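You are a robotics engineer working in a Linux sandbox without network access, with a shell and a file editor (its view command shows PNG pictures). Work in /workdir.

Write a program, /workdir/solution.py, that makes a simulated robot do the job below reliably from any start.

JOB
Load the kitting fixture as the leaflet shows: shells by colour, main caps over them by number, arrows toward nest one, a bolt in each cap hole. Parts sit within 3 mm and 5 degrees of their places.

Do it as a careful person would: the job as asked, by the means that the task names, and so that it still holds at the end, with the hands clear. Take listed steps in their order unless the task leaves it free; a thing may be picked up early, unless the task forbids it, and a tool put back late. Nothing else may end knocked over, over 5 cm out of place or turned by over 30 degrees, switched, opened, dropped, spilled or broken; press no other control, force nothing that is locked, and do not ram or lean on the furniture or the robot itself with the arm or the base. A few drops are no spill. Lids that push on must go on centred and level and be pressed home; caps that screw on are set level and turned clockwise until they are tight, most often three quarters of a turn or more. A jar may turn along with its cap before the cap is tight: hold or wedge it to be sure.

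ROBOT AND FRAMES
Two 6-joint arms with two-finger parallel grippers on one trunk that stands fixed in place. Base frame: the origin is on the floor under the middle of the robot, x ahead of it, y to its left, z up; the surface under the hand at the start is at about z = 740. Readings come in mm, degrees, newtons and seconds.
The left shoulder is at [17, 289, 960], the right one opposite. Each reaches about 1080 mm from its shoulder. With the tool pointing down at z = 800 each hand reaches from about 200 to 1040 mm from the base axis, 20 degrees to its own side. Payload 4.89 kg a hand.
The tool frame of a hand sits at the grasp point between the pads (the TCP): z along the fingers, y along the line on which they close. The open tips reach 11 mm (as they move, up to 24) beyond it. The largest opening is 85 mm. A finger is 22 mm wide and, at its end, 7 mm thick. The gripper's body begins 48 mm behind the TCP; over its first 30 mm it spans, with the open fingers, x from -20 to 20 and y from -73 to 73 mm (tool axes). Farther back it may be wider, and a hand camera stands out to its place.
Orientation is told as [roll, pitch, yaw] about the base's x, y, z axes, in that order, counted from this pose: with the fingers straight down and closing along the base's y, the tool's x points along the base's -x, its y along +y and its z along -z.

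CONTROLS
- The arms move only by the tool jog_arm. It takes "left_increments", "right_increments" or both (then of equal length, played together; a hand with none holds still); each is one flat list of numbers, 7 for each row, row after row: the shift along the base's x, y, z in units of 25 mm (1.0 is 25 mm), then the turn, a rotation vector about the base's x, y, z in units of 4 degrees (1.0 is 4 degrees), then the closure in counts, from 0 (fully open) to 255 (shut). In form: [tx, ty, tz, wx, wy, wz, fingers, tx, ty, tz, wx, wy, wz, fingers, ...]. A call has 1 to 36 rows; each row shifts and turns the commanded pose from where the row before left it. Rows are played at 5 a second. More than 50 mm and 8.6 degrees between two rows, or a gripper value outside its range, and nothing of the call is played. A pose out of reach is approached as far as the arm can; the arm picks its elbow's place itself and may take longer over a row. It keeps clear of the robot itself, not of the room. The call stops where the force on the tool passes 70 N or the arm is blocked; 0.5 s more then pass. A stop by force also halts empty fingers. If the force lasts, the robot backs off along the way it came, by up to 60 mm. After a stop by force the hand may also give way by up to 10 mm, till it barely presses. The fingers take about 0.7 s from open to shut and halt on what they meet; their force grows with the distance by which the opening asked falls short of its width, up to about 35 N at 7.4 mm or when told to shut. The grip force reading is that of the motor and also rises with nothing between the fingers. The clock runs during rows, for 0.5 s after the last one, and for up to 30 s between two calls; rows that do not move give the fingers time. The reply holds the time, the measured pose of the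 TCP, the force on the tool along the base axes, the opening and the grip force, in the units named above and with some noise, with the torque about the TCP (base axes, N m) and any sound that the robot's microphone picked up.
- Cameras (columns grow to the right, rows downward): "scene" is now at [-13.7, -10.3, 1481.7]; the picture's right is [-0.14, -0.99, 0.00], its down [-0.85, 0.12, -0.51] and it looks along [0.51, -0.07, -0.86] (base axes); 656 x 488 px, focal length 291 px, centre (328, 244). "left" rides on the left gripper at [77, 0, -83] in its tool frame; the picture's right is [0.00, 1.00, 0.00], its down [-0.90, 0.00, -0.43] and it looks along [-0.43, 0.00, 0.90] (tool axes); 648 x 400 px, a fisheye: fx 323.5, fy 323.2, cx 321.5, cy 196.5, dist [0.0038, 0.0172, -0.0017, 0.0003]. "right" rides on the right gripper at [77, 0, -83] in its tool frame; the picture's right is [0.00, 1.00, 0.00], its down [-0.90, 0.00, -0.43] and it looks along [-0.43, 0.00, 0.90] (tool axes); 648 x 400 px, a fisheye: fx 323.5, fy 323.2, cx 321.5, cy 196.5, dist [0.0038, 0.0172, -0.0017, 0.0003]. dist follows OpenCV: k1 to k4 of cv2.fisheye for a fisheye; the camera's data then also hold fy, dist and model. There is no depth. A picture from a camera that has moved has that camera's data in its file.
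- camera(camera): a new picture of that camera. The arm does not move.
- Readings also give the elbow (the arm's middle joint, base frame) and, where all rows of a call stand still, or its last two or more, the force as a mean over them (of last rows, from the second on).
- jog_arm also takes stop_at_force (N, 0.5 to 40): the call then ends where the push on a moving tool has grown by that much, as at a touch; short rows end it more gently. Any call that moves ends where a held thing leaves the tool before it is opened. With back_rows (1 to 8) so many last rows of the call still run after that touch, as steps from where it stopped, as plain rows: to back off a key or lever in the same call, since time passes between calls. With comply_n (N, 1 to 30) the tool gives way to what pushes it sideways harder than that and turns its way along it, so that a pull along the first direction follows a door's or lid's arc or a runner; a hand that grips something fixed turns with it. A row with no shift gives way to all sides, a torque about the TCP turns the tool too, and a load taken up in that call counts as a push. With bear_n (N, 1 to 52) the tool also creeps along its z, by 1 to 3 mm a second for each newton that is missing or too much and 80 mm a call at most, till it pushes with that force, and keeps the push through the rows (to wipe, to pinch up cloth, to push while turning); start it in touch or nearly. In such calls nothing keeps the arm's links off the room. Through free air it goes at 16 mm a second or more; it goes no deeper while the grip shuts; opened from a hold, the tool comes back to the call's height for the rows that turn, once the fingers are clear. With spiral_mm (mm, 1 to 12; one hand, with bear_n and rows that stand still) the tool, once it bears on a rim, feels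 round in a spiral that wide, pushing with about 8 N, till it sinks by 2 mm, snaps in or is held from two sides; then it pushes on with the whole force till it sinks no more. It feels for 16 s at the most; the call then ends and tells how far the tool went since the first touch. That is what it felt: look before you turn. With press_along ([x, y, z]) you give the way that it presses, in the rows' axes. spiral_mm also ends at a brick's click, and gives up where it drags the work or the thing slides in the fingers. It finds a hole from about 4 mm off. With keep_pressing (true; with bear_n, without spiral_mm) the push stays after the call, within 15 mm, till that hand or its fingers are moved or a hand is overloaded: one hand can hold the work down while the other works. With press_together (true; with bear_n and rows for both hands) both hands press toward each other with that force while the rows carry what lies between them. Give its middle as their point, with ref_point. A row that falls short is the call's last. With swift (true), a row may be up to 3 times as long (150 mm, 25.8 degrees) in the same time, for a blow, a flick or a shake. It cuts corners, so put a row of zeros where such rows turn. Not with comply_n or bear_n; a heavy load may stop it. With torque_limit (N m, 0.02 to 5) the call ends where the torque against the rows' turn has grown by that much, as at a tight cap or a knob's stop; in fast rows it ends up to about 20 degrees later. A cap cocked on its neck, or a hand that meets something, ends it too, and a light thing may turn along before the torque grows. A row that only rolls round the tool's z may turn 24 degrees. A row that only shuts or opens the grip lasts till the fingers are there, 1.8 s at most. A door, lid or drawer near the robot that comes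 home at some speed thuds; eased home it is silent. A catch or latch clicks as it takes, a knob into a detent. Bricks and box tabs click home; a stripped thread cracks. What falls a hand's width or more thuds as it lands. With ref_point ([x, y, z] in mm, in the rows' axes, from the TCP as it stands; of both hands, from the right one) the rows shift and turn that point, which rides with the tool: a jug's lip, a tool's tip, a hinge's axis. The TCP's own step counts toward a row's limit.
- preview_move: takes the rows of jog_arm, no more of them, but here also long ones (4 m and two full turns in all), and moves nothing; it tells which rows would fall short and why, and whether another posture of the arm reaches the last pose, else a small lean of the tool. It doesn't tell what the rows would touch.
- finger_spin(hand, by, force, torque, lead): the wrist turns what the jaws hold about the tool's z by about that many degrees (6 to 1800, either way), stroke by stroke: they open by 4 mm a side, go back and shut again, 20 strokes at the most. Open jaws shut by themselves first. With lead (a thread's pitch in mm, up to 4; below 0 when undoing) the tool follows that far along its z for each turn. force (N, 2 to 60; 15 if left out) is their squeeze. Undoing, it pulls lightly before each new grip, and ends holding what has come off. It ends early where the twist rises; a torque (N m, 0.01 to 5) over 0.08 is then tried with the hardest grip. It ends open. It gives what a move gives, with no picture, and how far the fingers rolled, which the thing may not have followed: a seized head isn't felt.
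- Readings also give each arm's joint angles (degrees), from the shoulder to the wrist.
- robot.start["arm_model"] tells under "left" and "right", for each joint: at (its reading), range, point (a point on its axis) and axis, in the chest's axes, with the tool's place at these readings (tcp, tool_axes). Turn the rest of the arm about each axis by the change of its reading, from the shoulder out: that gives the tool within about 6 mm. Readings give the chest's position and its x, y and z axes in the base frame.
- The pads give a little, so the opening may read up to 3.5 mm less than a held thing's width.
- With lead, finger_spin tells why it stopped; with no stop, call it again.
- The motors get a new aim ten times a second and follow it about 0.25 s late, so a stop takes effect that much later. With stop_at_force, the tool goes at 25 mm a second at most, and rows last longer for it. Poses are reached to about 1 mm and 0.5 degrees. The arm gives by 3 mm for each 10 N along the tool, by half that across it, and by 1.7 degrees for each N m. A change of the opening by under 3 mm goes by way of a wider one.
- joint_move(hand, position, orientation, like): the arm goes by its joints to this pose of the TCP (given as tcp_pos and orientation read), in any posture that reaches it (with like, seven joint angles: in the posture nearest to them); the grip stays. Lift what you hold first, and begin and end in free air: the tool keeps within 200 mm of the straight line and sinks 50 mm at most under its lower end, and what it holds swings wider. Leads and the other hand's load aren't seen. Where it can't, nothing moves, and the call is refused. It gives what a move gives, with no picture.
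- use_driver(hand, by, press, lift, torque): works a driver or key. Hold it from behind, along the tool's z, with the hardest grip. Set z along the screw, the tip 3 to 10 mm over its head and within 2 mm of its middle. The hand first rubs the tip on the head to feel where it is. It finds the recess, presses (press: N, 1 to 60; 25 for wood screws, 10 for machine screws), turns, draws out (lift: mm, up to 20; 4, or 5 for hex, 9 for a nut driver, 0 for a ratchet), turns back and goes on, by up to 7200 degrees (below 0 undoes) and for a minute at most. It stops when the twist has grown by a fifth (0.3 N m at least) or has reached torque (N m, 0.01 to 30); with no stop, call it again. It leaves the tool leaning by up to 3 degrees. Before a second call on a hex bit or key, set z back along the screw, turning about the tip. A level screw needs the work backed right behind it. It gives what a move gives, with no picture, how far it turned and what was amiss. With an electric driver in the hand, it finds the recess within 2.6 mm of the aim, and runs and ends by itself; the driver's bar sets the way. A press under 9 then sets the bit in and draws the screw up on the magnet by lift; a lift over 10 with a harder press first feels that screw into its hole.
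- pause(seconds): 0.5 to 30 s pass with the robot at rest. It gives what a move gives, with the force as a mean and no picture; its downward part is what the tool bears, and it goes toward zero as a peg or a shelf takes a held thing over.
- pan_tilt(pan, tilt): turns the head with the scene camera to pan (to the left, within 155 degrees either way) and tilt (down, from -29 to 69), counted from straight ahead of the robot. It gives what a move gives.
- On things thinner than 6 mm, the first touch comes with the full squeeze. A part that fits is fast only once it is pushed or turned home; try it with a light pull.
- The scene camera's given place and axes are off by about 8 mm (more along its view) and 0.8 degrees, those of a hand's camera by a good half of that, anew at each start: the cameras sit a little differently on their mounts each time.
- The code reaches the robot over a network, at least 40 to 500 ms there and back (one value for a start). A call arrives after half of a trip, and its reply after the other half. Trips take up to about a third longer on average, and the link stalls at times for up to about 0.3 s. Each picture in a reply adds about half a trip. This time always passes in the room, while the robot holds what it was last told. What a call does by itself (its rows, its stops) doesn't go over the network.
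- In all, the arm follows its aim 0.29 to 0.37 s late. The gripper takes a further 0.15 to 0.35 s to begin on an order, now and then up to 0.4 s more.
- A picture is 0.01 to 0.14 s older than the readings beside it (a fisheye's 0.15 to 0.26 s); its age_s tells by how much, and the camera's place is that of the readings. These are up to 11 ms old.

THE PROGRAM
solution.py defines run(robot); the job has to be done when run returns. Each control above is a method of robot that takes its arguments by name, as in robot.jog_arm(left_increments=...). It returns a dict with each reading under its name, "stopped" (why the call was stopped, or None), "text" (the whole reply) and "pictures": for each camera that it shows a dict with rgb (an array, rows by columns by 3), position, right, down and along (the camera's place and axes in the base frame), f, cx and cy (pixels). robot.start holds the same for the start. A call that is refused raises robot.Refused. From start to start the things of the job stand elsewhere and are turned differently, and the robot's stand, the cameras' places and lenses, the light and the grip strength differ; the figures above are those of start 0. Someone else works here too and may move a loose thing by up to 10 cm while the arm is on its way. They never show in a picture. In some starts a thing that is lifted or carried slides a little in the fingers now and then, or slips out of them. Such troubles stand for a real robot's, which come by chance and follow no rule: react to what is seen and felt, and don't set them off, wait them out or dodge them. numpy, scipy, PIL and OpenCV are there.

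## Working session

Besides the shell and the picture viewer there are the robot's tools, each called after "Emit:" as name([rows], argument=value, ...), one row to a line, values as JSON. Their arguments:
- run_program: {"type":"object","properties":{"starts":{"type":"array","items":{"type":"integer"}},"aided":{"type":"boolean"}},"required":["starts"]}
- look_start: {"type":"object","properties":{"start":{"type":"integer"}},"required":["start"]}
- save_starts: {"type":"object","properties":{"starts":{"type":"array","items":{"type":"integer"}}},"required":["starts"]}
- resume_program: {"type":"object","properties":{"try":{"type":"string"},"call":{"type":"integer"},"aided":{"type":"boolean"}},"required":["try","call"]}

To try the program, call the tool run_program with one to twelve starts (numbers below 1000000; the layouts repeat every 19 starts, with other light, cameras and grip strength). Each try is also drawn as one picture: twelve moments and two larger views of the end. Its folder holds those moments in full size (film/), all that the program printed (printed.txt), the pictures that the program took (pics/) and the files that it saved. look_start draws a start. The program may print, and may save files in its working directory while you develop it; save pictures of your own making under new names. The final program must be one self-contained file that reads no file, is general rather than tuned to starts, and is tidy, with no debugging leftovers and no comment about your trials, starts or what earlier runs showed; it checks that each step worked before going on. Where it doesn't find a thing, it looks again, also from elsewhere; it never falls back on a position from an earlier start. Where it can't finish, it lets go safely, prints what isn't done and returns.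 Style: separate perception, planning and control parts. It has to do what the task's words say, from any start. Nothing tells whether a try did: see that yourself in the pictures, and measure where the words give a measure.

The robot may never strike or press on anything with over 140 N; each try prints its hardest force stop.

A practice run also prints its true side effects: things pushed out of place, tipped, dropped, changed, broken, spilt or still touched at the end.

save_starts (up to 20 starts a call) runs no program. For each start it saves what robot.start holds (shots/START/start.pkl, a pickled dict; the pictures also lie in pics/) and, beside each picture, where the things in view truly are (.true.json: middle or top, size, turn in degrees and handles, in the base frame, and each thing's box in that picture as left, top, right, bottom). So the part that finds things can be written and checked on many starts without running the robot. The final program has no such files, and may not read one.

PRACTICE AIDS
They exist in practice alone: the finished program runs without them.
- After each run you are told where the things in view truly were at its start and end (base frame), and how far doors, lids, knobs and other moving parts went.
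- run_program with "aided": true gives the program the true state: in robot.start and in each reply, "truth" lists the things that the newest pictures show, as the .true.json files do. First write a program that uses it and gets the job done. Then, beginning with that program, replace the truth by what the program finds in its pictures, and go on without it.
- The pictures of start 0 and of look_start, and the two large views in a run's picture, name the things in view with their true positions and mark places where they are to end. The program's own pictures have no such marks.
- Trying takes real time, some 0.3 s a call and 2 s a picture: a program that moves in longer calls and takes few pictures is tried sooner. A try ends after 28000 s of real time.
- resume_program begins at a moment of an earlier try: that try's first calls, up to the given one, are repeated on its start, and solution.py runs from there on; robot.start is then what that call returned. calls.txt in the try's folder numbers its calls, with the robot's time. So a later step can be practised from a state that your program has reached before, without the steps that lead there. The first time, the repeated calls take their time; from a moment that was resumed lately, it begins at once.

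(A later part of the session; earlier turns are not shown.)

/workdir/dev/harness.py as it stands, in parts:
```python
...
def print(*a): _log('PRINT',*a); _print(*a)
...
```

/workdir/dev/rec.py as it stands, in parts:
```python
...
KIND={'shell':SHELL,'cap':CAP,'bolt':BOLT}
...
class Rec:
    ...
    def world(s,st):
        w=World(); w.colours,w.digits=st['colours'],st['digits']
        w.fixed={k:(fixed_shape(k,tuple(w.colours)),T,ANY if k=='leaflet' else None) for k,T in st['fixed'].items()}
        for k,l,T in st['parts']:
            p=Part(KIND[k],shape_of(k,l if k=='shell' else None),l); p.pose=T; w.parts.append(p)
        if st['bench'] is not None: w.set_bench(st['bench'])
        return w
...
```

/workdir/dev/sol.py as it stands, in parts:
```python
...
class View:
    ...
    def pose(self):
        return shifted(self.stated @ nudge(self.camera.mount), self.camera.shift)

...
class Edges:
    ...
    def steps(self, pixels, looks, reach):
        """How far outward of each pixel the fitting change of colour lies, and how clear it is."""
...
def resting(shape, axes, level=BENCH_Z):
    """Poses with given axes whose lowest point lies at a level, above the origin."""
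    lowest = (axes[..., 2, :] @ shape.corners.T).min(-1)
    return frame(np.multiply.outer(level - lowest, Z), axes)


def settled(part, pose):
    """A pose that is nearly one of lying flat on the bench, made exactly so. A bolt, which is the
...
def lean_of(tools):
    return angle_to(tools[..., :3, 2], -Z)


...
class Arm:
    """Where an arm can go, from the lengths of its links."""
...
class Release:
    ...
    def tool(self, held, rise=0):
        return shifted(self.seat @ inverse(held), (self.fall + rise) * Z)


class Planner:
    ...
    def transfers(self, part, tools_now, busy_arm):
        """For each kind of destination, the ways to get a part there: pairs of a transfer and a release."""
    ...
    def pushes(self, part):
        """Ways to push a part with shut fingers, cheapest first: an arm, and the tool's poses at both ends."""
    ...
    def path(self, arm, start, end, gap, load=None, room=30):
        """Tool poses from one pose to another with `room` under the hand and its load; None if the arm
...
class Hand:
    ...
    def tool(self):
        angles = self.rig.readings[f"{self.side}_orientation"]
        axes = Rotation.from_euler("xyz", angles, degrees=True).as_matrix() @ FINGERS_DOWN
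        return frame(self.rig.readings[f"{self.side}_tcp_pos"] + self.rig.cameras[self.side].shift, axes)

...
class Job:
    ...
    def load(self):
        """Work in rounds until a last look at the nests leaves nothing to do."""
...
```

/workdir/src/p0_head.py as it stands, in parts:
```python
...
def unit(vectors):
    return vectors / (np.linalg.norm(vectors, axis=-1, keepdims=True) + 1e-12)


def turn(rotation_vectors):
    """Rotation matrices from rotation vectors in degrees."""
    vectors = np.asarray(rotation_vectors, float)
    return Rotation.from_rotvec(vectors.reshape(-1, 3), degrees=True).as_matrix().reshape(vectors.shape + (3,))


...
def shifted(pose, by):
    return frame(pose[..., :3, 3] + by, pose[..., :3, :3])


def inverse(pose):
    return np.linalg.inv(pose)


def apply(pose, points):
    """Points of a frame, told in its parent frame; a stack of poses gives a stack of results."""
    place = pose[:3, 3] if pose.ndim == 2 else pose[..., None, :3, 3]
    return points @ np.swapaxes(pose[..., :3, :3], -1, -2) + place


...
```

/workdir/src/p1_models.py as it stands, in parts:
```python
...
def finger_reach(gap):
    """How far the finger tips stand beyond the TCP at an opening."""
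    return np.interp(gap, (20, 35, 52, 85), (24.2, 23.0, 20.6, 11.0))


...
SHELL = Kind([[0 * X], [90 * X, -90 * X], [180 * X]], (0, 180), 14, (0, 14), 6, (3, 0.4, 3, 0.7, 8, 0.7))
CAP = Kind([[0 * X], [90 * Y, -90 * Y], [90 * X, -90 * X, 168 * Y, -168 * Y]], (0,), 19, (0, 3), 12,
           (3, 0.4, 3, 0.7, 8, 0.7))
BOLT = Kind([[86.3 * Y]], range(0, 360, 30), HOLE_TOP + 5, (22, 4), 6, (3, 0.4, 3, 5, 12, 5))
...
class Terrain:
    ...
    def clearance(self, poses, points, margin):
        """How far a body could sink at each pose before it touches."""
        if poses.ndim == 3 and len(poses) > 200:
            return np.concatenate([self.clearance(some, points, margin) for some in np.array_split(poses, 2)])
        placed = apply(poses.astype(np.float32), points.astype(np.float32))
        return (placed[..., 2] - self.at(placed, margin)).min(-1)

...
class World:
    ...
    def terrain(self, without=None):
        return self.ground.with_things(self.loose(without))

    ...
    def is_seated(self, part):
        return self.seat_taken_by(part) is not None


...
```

```bash
cd /workdir; sed -n 291,560p src/p6_job.py
```

```text
    def pick_up(self, part, plan):
        """Go over a part, see exactly where it is, and close the fingers on it."""
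        hand = self.hand
        if not self.travel(self.over(part, plan, 45), plan.opening):
            raise Setback("the arm cannot get over it")
        view = self.look()
        if not self.confirm(part, [view], (3, 3, 0.7, 2, 2, 5)):
            raise Setback("it is not where it was")
        before = part.pose
        self.check_number(part, [view])
        if apart(before, part.pose)[1] > 90:
            raise Setback("its arrow points the other way")
        plan.aim_at(part)
        hand.settle_at(self.over(part, plan, 6), 1)
        if hand.feel_to(plan.pick, 10) > 4:
            self.miss(part, plan.pick, "the fingers met something on the way down")
        view = self.look()
        if not self.confirm(part, [view], (2, 2, 0.3, 1, 1, 3), trusting=True):
            raise Setback("it is no longer between the fingers")
        self.misreading = frame()
        if part.kind is not BOLT:
            self.misreading = inverse(part.pose) @ fit_in_hand(view, part, hand.tool, part.pose)
        plan.aim_at(part)
        error = inverse(hand.tool) @ plan.pick
        if np.linalg.norm(error[:3, 3]) > 5:
            raise Setback("it has moved")
        if not hand.close_on(plan.width):
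            self.miss(part, plan.pick, "the fingers did not get hold of it")
        self.held = nudge(np.r_[error[:3, 3] * (1, 0, 1), turn_of(error[:3, :3]) * Y]) @ inverse(plan.grasp)
        self.in_hand = part
        part.lose()

    def push_free(self, part):
        """Push a part gently to where it has more room; False if there is no way to."""
        for arm, start, end in islice((push for push in self.planner.pushes(part) if not self.has_failed(push[1])), 12):
            self.use(arm)
            hand, above = self.hand, shifted(start, 40 * Z)
            there = self.path_to(hand, above, 0)
            if there and hand.can_follow([*there, start, end, shifted(end, 70 * Z)]) and self.travel(above, 0):
                self.misses.append(start)
                hand.settle_at(above, 1)
                if hand.feel_to(start, 8) < 3:
                    hand.feel_to(end, 15)
                part.lose(middle_of(part) + (hand.tool[:3, 3] - start[:3, 3]) * (1, 1, 0))
                self.back_off()
                return True
        return False

    # ---- putting down

    def carrying_path(self, part, end, room=14):
        """The way for the held part; it is low, unless a lost part may lie in it."""
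        hand, load = self.hand, apply(self.held, part.shape.solid[::4])
        return self.planner.path(hand.arm, hand.tool, end, (int(hand.gap),), load, 74 if self.lost_parts() else room)

    def choose_release(self, part):
        """Where to put the held part, and the path to a pose just over that."""
        hand = self.hand
        for options in self.planner.releases_of_held(part, hand.arm, hand.tool, self.held, hand.held_width):
            for release in islice(options, 0, 24, 2):
                path = self.carrying_path(part, release.tool(self.held, release.entry))
                place = release.tool(self.held)
                if path and hand.can_follow([*path, place, shifted(place, 70 * Z)]):
                    return release, path[:-1]
        raise Setback("no place to put it down can be reached")

    def carry(self, part):
        """Carry the part to just over its place, checking the hold before the last stretch and at the end."""
        hand = self.hand
        release, path = self.choose_release(part)
        far = [i for i, pose in enumerate(path) if np.linalg.norm(pose[:2, 3] - path[-1][:2, 3]) > 150]
        hand.follow(path[:max(far, default=0) + 1], 25)
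        self.look()
        for _ in range(3):
            release, path = self.choose_release(part)
            hand.follow(path, 25)
            view = self.look()
            wanted = release.tool(self.held)
            if np.linalg.norm(wanted[:2, 3] - hand.tool[:2, 3]) < 8 and apart(wanted, hand.tool)[1] < 8:
                break
        if part.kind is BOLT:
            self.aim_at_hole(release, view)
        return release

    def aim_at_hole(self, release, view):
        """Measure the cap under a bolt once more, in the picture that shows the bolt over it."""
        for cap in self.world.of_kind(CAP):
            if self.world.is_seated(cap) and apart(cap.pose, release.seat)[0] < HOLE_X + 5:
                seen = track([view], self.world, cap, cap.pose, (0.7, 0.7, 0.1, 0.2, 0.2, 0.5))
                if seen.is_good:
                    mouth = apply(inverse(cap.pose) @ release.seat, HOLE_TOP * Z)
                    release.seat = shifted(release.seat, (apply(seen.pose, mouth) - apply(cap.pose, mouth)) * (1, 1, 0))

    def insert(self, part, release, aside):
        """Lower the held part into its place; True if it is deep enough to be let go."""
        hand, home = self.hand, shifted(release.tool(self.held, -1), aside)
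        hand.settle_at(shifted(release.tool(self.held, release.entry), aside))
        short = hand.feel_to(home, part.kind.push)
        if part.kind is BOLT and release.entry > 10:
            return self.check_bolt(release) and short < release.slack
        if short > release.slack and self.world.is_over_fixture(release.seat[:3, 3]):
            hand.feel_for_hole(-Z)
            short = hand.feel_to(home, part.kind.push)
        return short < release.slack

    def check_bolt(self, release):
        """Whether the held bolt is in line with its hole. If its tip stands on the face round the hole,
        the height of that face tells by how much the pictures misread its distance."""
        eye, tool = self.look().pose[:3, 3], self.hand.tool
        tip, reading = (tool @ self.held)[:3, 3], self.held @ self.misreading
        over_face = tip[2] - self.world.terrain().at(release.seat[:3, 3], 6)
        if abs(over_face) < 7:
            self.held = inverse(tool) @ shifted(tool @ self.held, (tip - eye) * over_face / (eye[2] - tip[2]))
            self.misreading = inverse(self.held) @ reading
        return np.linalg.norm((tip - release.seat[:3, 3])[:2]) < 10

    def put_down(self, part):
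        """Bring the held part home, let go, and see where it is."""
        for aside in PROBES:
            release = self.carry(part)
            if self.insert(part, release, aside):
                break
        else:
            part.attempts += 2
            raise Blocked("it does not go into its place")
        self.hand.set_fingers(release.opening)
        self.in_hand, part.pose = None, release.seat
        part.laid_at.append(middle_of(part))
        self.back_off()
        view = self.look()
        if self.confirm(part, [view], (2, 2, 0.3, 3, 3, 3)) and sits_at(part, release.seat):
            self.check_number(part, [view])
        else:
            part.lose(middle_of(part, release.seat))

    def back_off(self):
        rise = min(70, BENCH_Z + 220 - self.hand.tool[2, 3])
        if rise > 0:
            self.hand.follow([shifted(self.hand.tool, rise * Z)], 25)

    def get_clear(self):
        """Lift the hand; where the robot is in its own way, first move gently out toward the arm's side."""
        for _ in range(4):
            hand = self.hand
            if hand.can_follow([shifted(hand.tool, rise * Z) for rise in (35, 70)]):
                return self.back_off()
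            outward = hand.arm.parked[:3, 3] * (1, 0.3, 0) + 150 * X - hand.tool[:3, 3] * (1, 1, 0)
            hand.feel_to(shifted(hand.tool, 40 * unit(outward)), 8)

    def let_go_safely(self):
        """Take what the hand still holds to a free spot, lower it until it touches, and open."""
        hand, part = self.hand, self.in_hand
        if hand.held_width:
            here = middle_of(part, hand.tool @ self.held)
            for spot in self.planner.free_spots(part, here):
                path = self.carrying_path(part, shifted(hand.tool, (spot - here) * (1, 1, 0)), 35)
                if path and hand.can_follow(path):
                    hand.follow(path, 25)
                    break
            fall = self.world.terrain().clearance(hand.tool @ self.held, part.shape.corners, 0)
            hand.feel_to(shifted(hand.tool, -(fall + 3) * Z), 6)
            hand.set_fingers(min(hand.gap + 15, FULLY_OPEN))

    def recover(self):
        """After a setback, end with an empty hand that is clear of everything."""
        for step in (self.let_go_safely, self.note_drop, self.get_clear):
            with suppress(Setback):
                step()

    def note_drop(self):
        if self.in_hand:
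            self.in_hand.lose(middle_of(self.in_hand, self.hand.tool @ self.held))
            self.in_hand = None
        elif self.hand.opening == 0:
            self.hand.set_fingers(min(self.hand.gap + 15, FULLY_OPEN))

    # ---- the order of the work

    def next_part(self):
        """A lost part, else the topmost that lies askew on the fixture, else the next in the leaflet's order."""
        world = self.world
        if self.lost_parts():
            return self.lost_parts()[0]
        waiting = [part for part in world.parts
                   if part.pose is not None and not world.is_seated(part) and part.attempts < self.HANDLINGS]
        askew = [part for part in waiting if world.is_over_fixture(middle_of(part))]
        if askew:
            return max(askew, key=lambda part: middle_of(part)[2])
        due = [part for part in waiting if world.vacant(world.ready_seats(part), part)]
        return min(due, default=None, key=lambda part: (
            (SHELL, CAP, BOLT).index(part.kind), not part.attempts, -part.label if part.kind is CAP else 0))

    def inspect(self):
        """Look at each nest, and measure anew what can be seen in it."""
        for index in range(len(NEST_Y)):
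            target = apply(self.world.nest(index), 55 * Z)
            views = self.look_at(target, [(azimuth, 30, 210) for azimuth in (40, -40, 0)], enough=1)
            parts = self.world.in_nest(index)
            capped = any(part.kind is CAP for part in parts)
            for part in parts:
                if not (capped and part.kind is SHELL) and self.confirm(part, views, (1, 1, 0.3, 1.5, 1.5, 1.5)):
                    self.check_number(part, views)

    def advance(self, part):
        """Take a part to its seat or a step nearer. After two misses, or where there is no grip, push it free."""
        misses = sum(np.linalg.norm((pick[:3, 3] - middle_of(part))[:2]) < 75 for pick in self.misses)
        if misses % 3 == 2 and self.push_free(part):
            return
        plan = self.choose_transfer(part)
        if plan:
            self.pick_up(part, plan)
            self.put_down(part)
        elif not self.push_free(part):
            part.lose()
            part.attempts += 3
            raise Setback("no way to grip it was found")

    def work_on(self, part):
        part.attempts += 1
        try:
            if part.pose is None:
                self.find(part)
            else:
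                self.advance(part)
        except Setback as setback:
            print(f"{part}: {setback}")
            self.recover()
            if isinstance(setback, Blocked):
                self.inspect()

    def load(self):
        """Work in rounds until a last look at the nests leaves nothing to do."""
        for _ in range(self.ROUNDS):
            for part in self.world.parts:
                part.attempts = 0
            while self.next_part():
                while part := self.next_part():
                    self.work_on(part)
                self.inspect()

    def report(self):
        undone = [str(part) for part in self.world.parts if not self.world.is_seated(part)]
        if undone or not self.world.parts:
            print("Not in place:", ", ".join(undone) or "any part")
        else:
            print("The fixture is loaded.")

    def run(self):
        try:
            self.clear_the_view()
            scene = self.locate_station()
            self.calibrate_cameras()
            self.find_parts(scene)
            self.number_caps()
            self.load()
        except (GiveUp, Setback) as reason:
            print(f"Stopped: {reason}")
            self.recover()
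        with suppress(Setback):
            self.park(self.hand)
        self.report()


def run(robot):
    Job(robot).run()
```

```bash
cd /workdir; cat dev/harness.py dev/drop.py dev/build.py dev/j6.py dev/ev.sh
```

```text
# ---- development harness: logs everything to log.txt and rec.pkl
import pickle as _pk, time as _tm, traceback as _tb
np.set_printoptions(precision=1,suppress=True,linewidth=200)
_G=globals(); _LOG=[None]; _REC=[None]; _JOB=[None]; _VID=[0]; _TRUTH=[None]; _DEPTH=[0]
def _log(*a):
    j=_JOB[0]; _LOG[0].write('%6.1f '%(j.rig.readings['clock'] if j else 0)+' '.join(str(x) for x in a)+'\n'); _LOG[0].flush()
def _rec(*x): _pk.dump(x,_REC[0]); _REC[0].flush()
def _p6(T): return np.r_[T[:3,3],turn_of(T[:3,:3])]
def _tl(T): return np.r_[T[:3,3],lean_of(T),heading(-T[:3,0])]
def _kind(p): return {SHELL:'shell',CAP:'cap',BOLT:'bolt'}[p.kind]
def _state(w): return dict(parts=[(_kind(p),p.label,p.pose) for p in w.parts],fixed={k:v[1] for k,v in w.fixed.items()},colours=w.colours,digits=w.digits,bench=getattr(w,'_b',None),cams={k:(c.mount,c.white,c.shift) for k,c in _JOB[0].rig.cameras.items()})
def _err(part,T):
    tr=_TRUTH[0]
    if not tr: return ''
    m=apply(T,part.shape.middle); c=[t for t in tr if _kind(part) in t['name']]
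    if not c: return ''
    t=min(c,key=lambda t:np.linalg.norm(m-t['centre'])); d=m-t['centre']
    return 'TRUE d=%s yaw=%s tilt=%s'%(d,t['yaw'],t['tilt']) if np.linalg.norm(d)<25 else ''
class _Robot:
    def __init__(s,r): s.r=r; s.start=r.start; s.Refused=r.Refused; s.n=0
    def __getattr__(s,name):
        def f(**k):
            x=getattr(s.r,name)(**k); s.n+=1
            if name=='camera': _TRUTH[0]=x.get('truth'); s.pic=x['pictures'][k['camera']]
            if (x.get('stopped') and 'as was asked' not in x['stopped']) or x.get('heard') or any('out of reach' in q for q in x):
                h=_JOB[0].hand.side; _log('   !call',s.n,name,(x.get('stopped') or '')[:80].replace('the force on the tool changed by as much as was ask','touch'),x.get('heard'),[q for q in x if 'out of' in q],x.get(h+'_tcp_pos'),'F',x.get(h+'_wrist_force'),'gap',x.get(h+'_finger_gap'))
            if name=='preview_move' and 'fall short' in x['text']: _log('   preview:',x['text'][:230].replace('\n',' '))
            return x
        return f
def _wrap(owner,name,after):
    f=owner[name] if isinstance(owner,dict) else getattr(owner,name)
    def g(*a,**k):
        t=_tm.process_time(); r=f(*a,**k); after(r,_tm.process_time()-t,*a,**k); return r
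    if isinstance(owner,dict): owner[name]=g
    else: setattr(owner,name,g)
def _pic(v,t,rig,name):
    v.id=_VID[0]; _VID[0]+=1; p=dict(rig.robot.pic); p['rgb']=cv2.imencode('.png',np.asarray(p['rgb']))[1].tobytes()
    j=_JOB[0]
    _rec('view',v.id,name,p,[(h.gap,h.tool) for h in rig.hands.values()],_TRUTH[0],_state(j.world),rig.robot.n,(j.world.parts.index(j.in_hand),j.held) if j.in_hand else None)
_wrap(Rig,'picture',_pic)
_wrap(World,'set_bench',lambda r,t,w,c:setattr(w,'_b',c))
def _sg(s): return 'None' if s is None else '%s s%.2f a%.2f e%.2f n%d'%(_p6(s.pose),s.suits,s.adds,s.traced,s.area)
def _seen(name):
    def after(r,t,views,world,part,*a):
        vs=views if isinstance(views,list) else [views]; x=''
        if name=='find_in_hand': x='slide %s'%_p6(inverse(a[0])@r.pose@inverse(a[1]))
        if name=='track': x='d %s'%np.r_[apply(r.pose,part.shape.middle)-apply(a[0],part.shape.middle),turn_of(r.pose[:3,:3]@a[0][:3,:3].T)]
        _log('  ',name,part,[v.id for v in vs],_sg(r),x,_err(part,r.pose) if r else '','%.1fs'%t)
        _rec('call',name,[v.id for v in vs],_state(world),world.parts.index(part),a,r and r.pose,r and (r.suits,r.adds,r.area))
    _wrap(_G,name,after)
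for _n in ('track','find_in_hand','find_upright','find_fallen'): _seen(_n)
_wrap(_G,'calibrate',lambda r,t,v,w:_log('calibrate',len(v),_p6(r[0]),'share %.2f'%r[1],[np.r_[c.mount,c.shift].round(2).tolist() for c in list(_JOB[0].rig.cameras.values())[:2]],'%.1fs'%t))
_wrap(_G,'refine_fixed',lambda r,t,v,w,n:_log('fixed',n,_p6(inverse(w.fixture)@w.fixed[n][1])))
_wrap(_G,'find_bench',lambda r,t,v,w:_log('bench',(r[[0,2]]-w.fixture[:2,3]).ravel()))
_wrap(_G,'read_cap',lambda r,t,v,w,p:_log('   read_cap',[x.id for x in v],'flip' if apart(p,r[0])[1]>90 else '',r[1].round(2).tolist()))
_wrap(Job,'choose_transfer',lambda r,t,j,p:_log('transfer',p,'call',j.rig.robot.n,r and (r.arm.side,str(_tl(r.pick)),int(r.width),int(r.opening)),'%.1fs'%t))
_wrap(Job,'choose_release',lambda r,t,j,p:_log('   release',_p6(inverse(j.world.fixture)@r[0].seat),'tool',_tl(r[0].tool(j.held)),'fall %.1f'%r[0].fall,'n',len(r[1]),'%.1fs'%t))
_wrap(Hand,'feel_to',lambda r,t,h,p,f:_log('   feel',h.tool[:3,3]-p[:3,3],'F',h.rig.readings[h.side+'_wrist_force']))
_wrap(Hand,'settle_at',lambda r,t,h,p,*a:_log('   settle',h.tool[:3,3]-p[:3,3]))
_wrap(Hand,'close_on',lambda r,t,h,w:_log('   close',w,h.gap,'misreading',_p6(_JOB[0].misreading),h.rig.readings[h.side+'_grasp_force'],'call',h.rig.robot.n))
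_lose=Part.lose
def _l(s,near=None):
    c=_tb.extract_stack()[-2].name; _lose(s,near)
    if c!='pick_up' or _JOB[0].in_hand is not s: _log('   LOST',s,'in',c,s.last_seen)
Part.lose=_l
_print=print
def print(*a): _log('PRINT',*a); _print(*a)
def _begin(robot):
    _LOG[0]=open('log.txt','w'); _REC[0]=open('rec.pkl','wb'); _JOB[0]=Job(_Robot(robot)); return _JOB[0]
def _end(j):
    _rec('end',_state(j.world)); _print('clock',j.rig.readings['clock'],'calls',j.rig.robot.n,'pics',_VID[0],'cpu',round(_tm.process_time()))
def run(robot):
    j=_begin(robot)
    try: j.run()
    except Exception: _log(_tb.format_exc()); _print(_tb.format_exc()[-700:])
    _end(j)
# ---- development harness: lets parts fall on purpose
_P={'shell':.4,'cap':.5,'bolt':.35}; _D=dict(left=None,seen=set(),rng=None)
def _plan_drop(r,t,j,p):
    if _D['rng'] is None: _D['rng']=np.random.default_rng(int(1e3*abs(j.rig.cameras['left'].mount[0]))+_SEED)
    g=_D['rng']
    if id(p) not in _D['seen']:
        _D['seen'].add(id(p)); n=len(in_steps(j.hand.tool,r[1],25))+3
        if g.random()<_P[_kind(p)]: _D['left']=int(g.integers(2,n) if g.random()<.65 else g.integers(max(2,n-7),n))
_SEED=0
_wrap(Job,'choose_release',_plan_drop)
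_play=Hand.play
def _pl(s,rows,**o):
    if not s.held_width or o: _D['left']=None
    n=_D['left']
    if n is not None and n>=len(rows): _D['left']-=len(rows)
    elif n is not None:
        _D['left']=None; j=_JOB[0]; w=s.held_width; s.held_width=None
        rows=rows+s.rest(4); c=(85-s.gap-9)*3
        k=max(0,n-30)
        if k: _play(s,rows[:k])
        _play(s,rows[k:n]+[r[:6]+[c] for r in rows[n:n+4]]+[[0]*6+[c]]*2)
        _log('DROP',j.in_hand,apply(inverse(j.world.fixture),middle_of(j.in_hand,s.tool@j.held)))
        s.held_width=w; rows=s.rest(4)
    return _play(s,rows,**o)
Hand.play=_pl
import sys,glob
src=''.join(open(f).read() for f in sorted(glob.glob('/workdir/src/p*.py'))).rstrip()+'\n'
open('/workdir/dev/sol.py','w').write(src)
if len(sys.argv)>1:
    extra=''.join('\n\n'+open(f).read() for f in sys.argv[1:] if f!='final')
    open('/workdir/solution.py','w').write(src+extra)
# offline: random resting poses near things; does a chain of transfers reach the seat?
from rec import *
import time
st=pickle.load(open('shots/0/start.pkl','rb'))
def world_at(run,vid,F=None):
    r=Rec(run); return r.world(r.views[vid][6])
def chain(w,p,verbose=False):
    arms=[Arm(s,st) for s in ('left','right')]; pl=Planner(w,arms); steps=[]
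    for k in range(6):
        got=None
        for gi,opts in enumerate(pl.transfers(p,{a.side:a.parked for a in arms},arms[0])):
            for plan,rel in islice(opts,40):
                if pl.path(plan.arm,plan.pick,shifted(rel.tool(inverse(plan.grasp)),70*Z),(int(plan.width),)): got=plan,rel; break
            if got: break
        if not got: steps.append('NONE'); return steps
        plan,rel=got; p.attempts+=1
        p.pose=settled(p,rel.seat); u=p.pose[2,:3]; m=apply(inverse(w.fixture),apply(p.pose,p.shape.middle))
        steps.append('%s w%d l%d>%d %s(%d,%d)'%(plan.arm.side[0],plan.width,lean_of(plan.pick),lean_of(rel.tool(inverse(plan.grasp))),'xyz'[np.abs(u).argmax()],m[0],m[1]))
        if w.is_seated(p): return steps
    return steps+['LOOP']
if __name__=='__main__':
  rng=np.random.default_rng(int(sys.argv[3]) if len(sys.argv)>3 else 0); kind=KIND[sys.argv[1]]
  runs=['014_start%d'%i for i in (1,2,4,6,7,8)]+['013_start0','013_start3','013_start5']
  for run in runs:
    r=Rec(run)
    for k in range(int(sys.argv[2])):
        ids=[i for i,v in r.views.items() if v[8] and KIND[v[6]['parts'][v[8][0]][0]] is kind and sum(q[2] is None for q in v[6]['parts'])==1]
        if not ids: continue
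        v=r.views[rng.choice(ids)]; w=r.world(v[6]); p=w.parts[v[8][0]]; ter=w.terrain(p)
        while True:
            rest=kind.rests[rng.integers(len(kind.rests))] if kind is not CAP else kind.rests[rng.choice([3,4,3,4,3,4,1,5])]
            m=apply(w.fixture,(rng.uniform(-260,200),rng.uniform(-420,420),0)); yaw=rng.choice([rng.uniform(0,360),90*rng.integers(4)])
            T=resting(p.shape,turn(yaw*Z)@rest); T=shifted(T,(m-apply(T,p.shape.middle))*(1,1,0)); c=apply(T,p.shape.solid)
            if w.from_edge(c).min()<5 or (ter.at(c,0)>741).any(): continue
            if rng.random()<.7:   # slide it up to the nearest thing
                d=turn(90*rng.integers(4)*Z)@X
                for n in range(80):
                    if ter.clearance(shifted(T,d*(n+1)),p.shape.solid,0)<-.5: break
                else: continue
                T=shifted(T,d*n)
                if w.from_edge(apply(T,p.shape.solid)).min()<5: continue
            break
        p.pose=T; t=time.time(); m=apply(inverse(w.fixture),apply(T,p.shape.middle))
        print(run[-6:],w.fixture[:2,3].round(),'at',m.round(),'up',T[2,:3].round(),'yaw',round(yaw),'|',' | '.join(chain(w,p)),'%.0fs'%(time.time()-t),flush=True)
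#!/bin/bash
# events of a run
grep -h "PRINT\|LOST\|!call\|find_fallen\|Error\|DROP" "$@" | sed 's/jog_arm stopped in row/row/; s/the commanded pose.*None/ /; s/the held thing left the tool/LEFT/' | cut -c1-200
```

```bash
cd /workdir; cat dev/rec.py; cat dev/mv.py | head -60; cat dev/ov.py | head -50
```

```text
import sys,pickle; sys.path.insert(0,'/workdir/dev')
import numpy as np, cv2
from sol import *
import sol as S, vis
np.set_printoptions(precision=2,suppress=True,linewidth=200)
KIND={'shell':SHELL,'cap':CAP,'bolt':BOLT}
from functools import cache
@cache
def shape_of(kind,label): return shell_shape(label) if kind=='shell' else cap_shape() if kind=='cap' else bolt_shape()
@cache
def fixed_shape(k,cols): return fixture_shape(list(cols) if cols and None not in cols else [TINTED]*5) if k=='fixture' else rack_shape() if k=='rack' else leaflet_shape()
class Rec:
    def __init__(s,name):
        s.name=name; s.views={}; s.calls=[]; s.end=None
        f=open(f'/workdir/runs/{name}/rec.pkl','rb')
        while True:
            try: x=pickle.load(f)
            except Exception: break
            if x[0]=='view': s.views[x[1]]=x
            elif x[0]=='call': s.calls.append(x)
            else: s.end=x[1]
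        s.last=s.views[max(s.views)][6]
    def world(s,st):
        w=World(); w.colours,w.digits=st['colours'],st['digits']
        w.fixed={k:(fixed_shape(k,tuple(w.colours)),T,ANY if k=='leaflet' else None) for k,T in st['fixed'].items()}
        for k,l,T in st['parts']:
            p=Part(KIND[k],shape_of(k,l if k=='shell' else None),l); p.pose=T; w.parts.append(p)
        if st['bench'] is not None: w.set_bench(st['bench'])
        return w
    def view(s,i,st=None):
        _,_,name,p,gr,truth,st0,n,held=s.views[i]; p=dict(p); p['rgb']=cv2.imdecode(np.frombuffer(p['rgb'],np.uint8),1)
        c=Camera(); x=(st or s.last)['cams'][name]; c.mount,c.white=x[:2]; c.shift=x[2] if len(x)>2 else np.zeros(3)
        v=View(p,c,[(gripper_shape(3*round(g/3)),T,None) for g,T in gr]); v.id=i; v.truth=truth; v.state=st0; v.held=held; v.tool=gr[name=='right'][1]; v.call=n; v.gap=gr[name=='right'][0]
        return v
    def call(s,name,vid,k=0):
        c=[c for c in s.calls if c[1]==name and vid in c[2]][k]
        return s.unpack(c)
    def unpack(s,c):
        w=s.world(c[3]); return [s.view(i) for i in c[2]],w,w.parts[c[4]],c[5],c[6]
def plain(v,scale=1): return vis.draw(v,[],None,scale)
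if __name__=='__main__':
    r=Rec(sys.argv[1]); ids=[int(a) for a in sys.argv[2:]]
    vis.grid([plain(r.view(i)) for i in ids],3 if len(ids)>4 else 2,labels=ids)
# multi-run overlay: mv.py RUN/t:ID RUN/p:ID ...   (p = plain picture)
from rec import *
R={}; ims=[]; L=[]
for a0 in sys.argv[1:]:
    run,a=a0.split('/'); r=R.setdefault(run,None) or Rec(run if '_' in run else '015_start'+run); R[run]=r
    a=a.split(':'); vid=int(a[1])
    if a[0]=='p': ims.append(plain(r.view(vid))); L.append(a0); continue
    name={'t':'track','f':'find_fallen','h':'find_in_hand','u':'find_upright'}[a[0]]; k=int(a[2]) if len(a)>2 else 0
    vs,w,p,args,T=r.call(name,vid,k); prepare(vs,w,p); v=[v for v in vs if v.id==vid][0]
    ims.append(vis.draw(v,[] if T is None else [(p.shape,T,(0,0,255))],None,1)); L.append(a0)
vis.grid(ims,3 if len(ims)>4 else 2,labels=L)
# overlay: ov.py RUN name:id[:k] ...
from rec import *
r=Rec(sys.argv[1]); ims=[]; L=[]
for a in sys.argv[2:]:
    a=a.split(':'); name={'t':'track','f':'find_fallen','h':'find_in_hand','u':'find_upright'}[a[0]]; vid=int(a[1]); k=int(a[2]) if len(a)>2 else 0
    vs,w,p,args,T=r.call(name,vid,k); prepare(vs,w,p); v=[v for v in vs if v.id==vid][0]
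    if T is None: ims.append(vis.draw(v,[],None,.75))
    else:
        d=np.linalg.norm(apply(T,p.shape.middle)-v.pose[:3,3])
        ims.append(vis.draw(v,[(p.shape,T,(0,0,255))],(480,400),min(4,d/323*380/(2.3*p.shape.radius))))
    L.append(':'.join(a))
vis.grid(ims,min(4,len(ims)),labels=L)
```

```bash
cd /workdir; export OMP_NUM_THREADS=1 OPENBLAS_NUM_THREADS=1; python dev/build.py; cat > dev/j7.py <<'EOF'
# offline: hard places; chain of transfers and pushes
from rec import *
import time
st=pickle.load(open('shots/0/start.pkl','rb'))
def chain(w,p):
    arms=[Arm(s,st) for s in ('left','right')]; pl=Planner(w,arms); steps=[]
    for k in range(7):
        got=None; t=time.time()
        for gi,opts in enumerate(pl.transfers(p,{a.side:a.parked for a in arms},arms[0])):
            for plan,rel in islice(opts,40):
                if pl.path(plan.arm,plan.pick,shifted(rel.tool(inverse(plan.grasp)),70*Z),(int(plan.width),)): got=plan,rel; break
            if got: break
        if not got:
            t1=time.time(); ps=pl.pushes(p)
            if not ps: steps.append('NONE %.0f+%.0fs'%(t1-t,time.time()-t1)); return steps
            arm,a,b=ps[0]; d=(b-a)[:3,3]; d=d-12*unit(d)
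            p.pose=shifted(p.pose,d)
            fall=w.terrain(p).clearance(p.pose,p.shape.solid,-2)
            if fall>3: p.pose=shifted(p.pose,-fall*Z)
            steps.append('PUSH %s d=%s z%.0f l%d n%d %.0f+%.0fs'%(arm.side[0],d[:2].round(),apply(a,finger_reach(0)*Z)[2]-740,lean_of(a),len(ps),t1-t,time.time()-t1)); continue
        plan,rel=got; p.attempts+=1
        p.pose=settled(p,rel.seat); u=p.pose[2,:3]; m=apply(inverse(w.fixture),apply(p.pose,p.shape.middle))
        steps.append('%s w%d l%d>%d %s(%d,%d)'%(plan.arm.side[0],plan.width,lean_of(plan.pick),lean_of(rel.tool(inverse(plan.grasp))),'xyz'[np.abs(u).argmax()],m[0],m[1]))
        if w.is_seated(p): return steps
    return steps+['LOOP']
def put(w,p,axes,x,y):
    T=resting(p.shape,axes); m=apply(w.fixture,(x,y,0)); T=shifted(T,(m-apply(T,p.shape.middle))*(1,1,0))
    c=w.terrain(p).clearance(T,p.shape.solid,-2)
    return shifted(T,-c*Z)
if __name__=='__main__':
  for run in sys.argv[1:]:
    r=Rec(run)
    def held(kind,k):
        ids=[i for i,v in r.views.items() if v[8] and KIND[v[6]['parts'][v[8][0]][0]] is kind and sum(q[2] is None for q in v[6]['parts'])==1]
        v=r.views[ids[int(k*(len(ids)-1))]]; w=r.world(v[6]); return w,w.parts[v[8][0]]
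    B=turn(86.3*Y); Rz=lambda a:turn(a*Z)
    cases=[('bolt channel early',BOLT,0,B,0,46.5),('bolt channel late',BOLT,1,B,0,46.5),('bolt channel late rev',BOLT,1,Rz(180)@B,-10,-46.5),
      ('bolt channel side',BOLT,1,B,10,139.5-8),('bolt plate near edge',BOLT,.5,Rz(90)@B,-111,20),('bolt plate far edge',BOLT,.5,Rz(90)@B,101,20),
      ('bolt on plate far',BOLT,.5,Rz(90)@B,79,20),('bolt on plate near',BOLT,.5,Rz(90)@B,-80,20),('bolt gap',BOLT,.5,B,-40,-268),('bolt end',BOLT,.5,B,0,230),
      ('shell channel up',SHELL,.5,np.eye(3),0,46.5),('shell channel back',SHELL,.5,turn(180*X),0,46.5),('shell channel side',SHELL,.5,turn(90*X),0,46.5),
      ('shell gap up',SHELL,.5,np.eye(3),-40,-268),('shell gap back',SHELL,.5,turn(180*X),-40,-268),('shell gap side',SHELL,.5,turn(90*X),-40,-268),
      ('shell near',SHELL,.5,Rz(90)@turn(90*X),-115,20),('shell on plate',SHELL,.5,Rz(90)@turn(90*X),-84,20),
      ('cap channel up',CAP,.7,np.eye(3),0,46.5),('cap channel back',CAP,.7,turn(168*Y),0,46.5),('cap channel lean',CAP,.7,turn(25*X),0,46.5),
      ('cap gap up',CAP,.7,np.eye(3),-40,-268),('cap gap lean',CAP,.7,turn(60*X),-40,-268),('cap near flat',CAP,.7,Rz(90)@turn(90*X),-132,0),('cap far flat',CAP,.7,Rz(90)@turn(90*X),122,0)]
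    for name,kind,k,axes,x,y in cases:
        w,p=held(kind,k); p.pose=put(w,p,axes,x,y); t=time.time()
        print(run[-7:],name,'z%.0f'%(apply(p.pose,p.shape.middle)[2]),'|',' | '.join(chain(w,p)),'%.0fs'%(time.time()-t),flush=True)
EOF
timeout 560 python dev/j7.py 014_start1
```

```text
_start1 bolt channel early z762 | PUSH l d=[-136.   -0.] z16 l0 n32 2+0s | l w9 l3>3 x(-184,50) | l w9 l41>45 z(42,186) 15s
_start1 bolt channel late z762 | NONE 2+0s 2s
_start1 bolt channel late rev z762 | NONE 2+0s 3s
_start1 bolt channel side z762 | NONE 2+0s 2s
_start1 bolt plate near edge z748 | PUSH r d=[-30.  12.] z16 l0 n174 2+1s | l w9 l41>45 z(42,-186) 5s
_start1 bolt plate far edge z748 | PUSH r d=[ 25. -59.] z20 l23 n2 2+1s | r w9 l41>45 z(42,-186) 5s
_start1 bolt on plate far z762 | NONE 2+1s 3s
_start1 bolt on plate near z762 | PUSH l d=[-25.  59.] z32 l12 n12 2+1s | l w9 l42>45 z(42,-186) 6s
_start1 bolt gap z748 | PUSH r d=[160.   0.] z2 l0 n128 2+1s | r w9 l3>3 x(-184,-209) | l w9 l41>45 z(42,-186) 7s
_start1 bolt end z762 | PUSH l d=[-136.   -0.] z18 l12 n11 2+0s | l w9 l48>45 z(42,-186) 5s
_start1 shell channel up z767 | l w19 l0>0 z(0,0) 1s
_start1 shell channel back z767 | l w52 l44>45 y(-184,50) | l w52 l45>45 z(-184,60) | l w19 l0>0 z(0,0) 6s
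_start1 shell channel side z764 | l w52 l14>14 y(-184,60) | l w52 l45>45 z(-184,60) | l w19 l0>0 z(0,0) 5s
_start1 shell gap up z753 | l w52 l14>15 z(-184,20) | l w19 l0>0 z(0,0) 3s
_start1 shell gap back z753 | l w52 l45>45 y(-184,20) | l w52 l45>44 z(-184,20) | l w19 l0>0 z(0,0) 7s
_start1 shell gap side z750 | l w52 l15>15 y(-184,20) | l w52 l45>45 z(-184,20) | l w19 l0>0 z(0,0) 5s
_start1 shell near z750 | l w52 l0>0 y(-184,20) | l w52 l45>45 z(-184,20) | l w19 l0>0 z(0,0) 5s
_start1 shell on plate z764 | l w52 l0>0 y(-184,20) | l w52 l45>45 z(-184,20) | l w19 l0>0 z(0,0) 6s
_start1 cap channel up z783 | PUSH l d=[-152.   -0.] z23 l0 n96 3+1s | l w24 l0>0 z(0,93) 5s
_start1 cap channel back z785 | PUSH l d=[-152.   -0.] z44 l0 n94 2+0s | l w24 l32>45 x(-184,50) | l w24 l44>45 z(0,93) 6s
_start1 cap channel lean z798 | PUSH l d=[-152.   -0.] z39 l0 n180 2+0s | l w24 l24>0 z(0,93) 3s
_start1 cap gap up z769 | PUSH r d=[-152.   -0.] z9 l0 n192 2+1s | l w24 l0>0 z(0,93) 3s
_start1 cap gap lean z772 | PUSH r d=[-152.   -0.] z11 l0 n49 1+0s | l w49 l30>0 y(-184,-209) | l w35 l45>45 x(-184,-179) | r w24 l44>45 z(0,93) 6s
_start1 cap near flat z752 | l w49 l0>0 y(-184,0) | l w35 l45>45 x(-184,-9) | l w24 l44>45 z(0,93) 4s
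_start1 cap far flat z752 | l w35 l0>0 y(25,340) | l w35 l45>45 x(25,340) | l w24 l44>45 z(0,93) 5s
```

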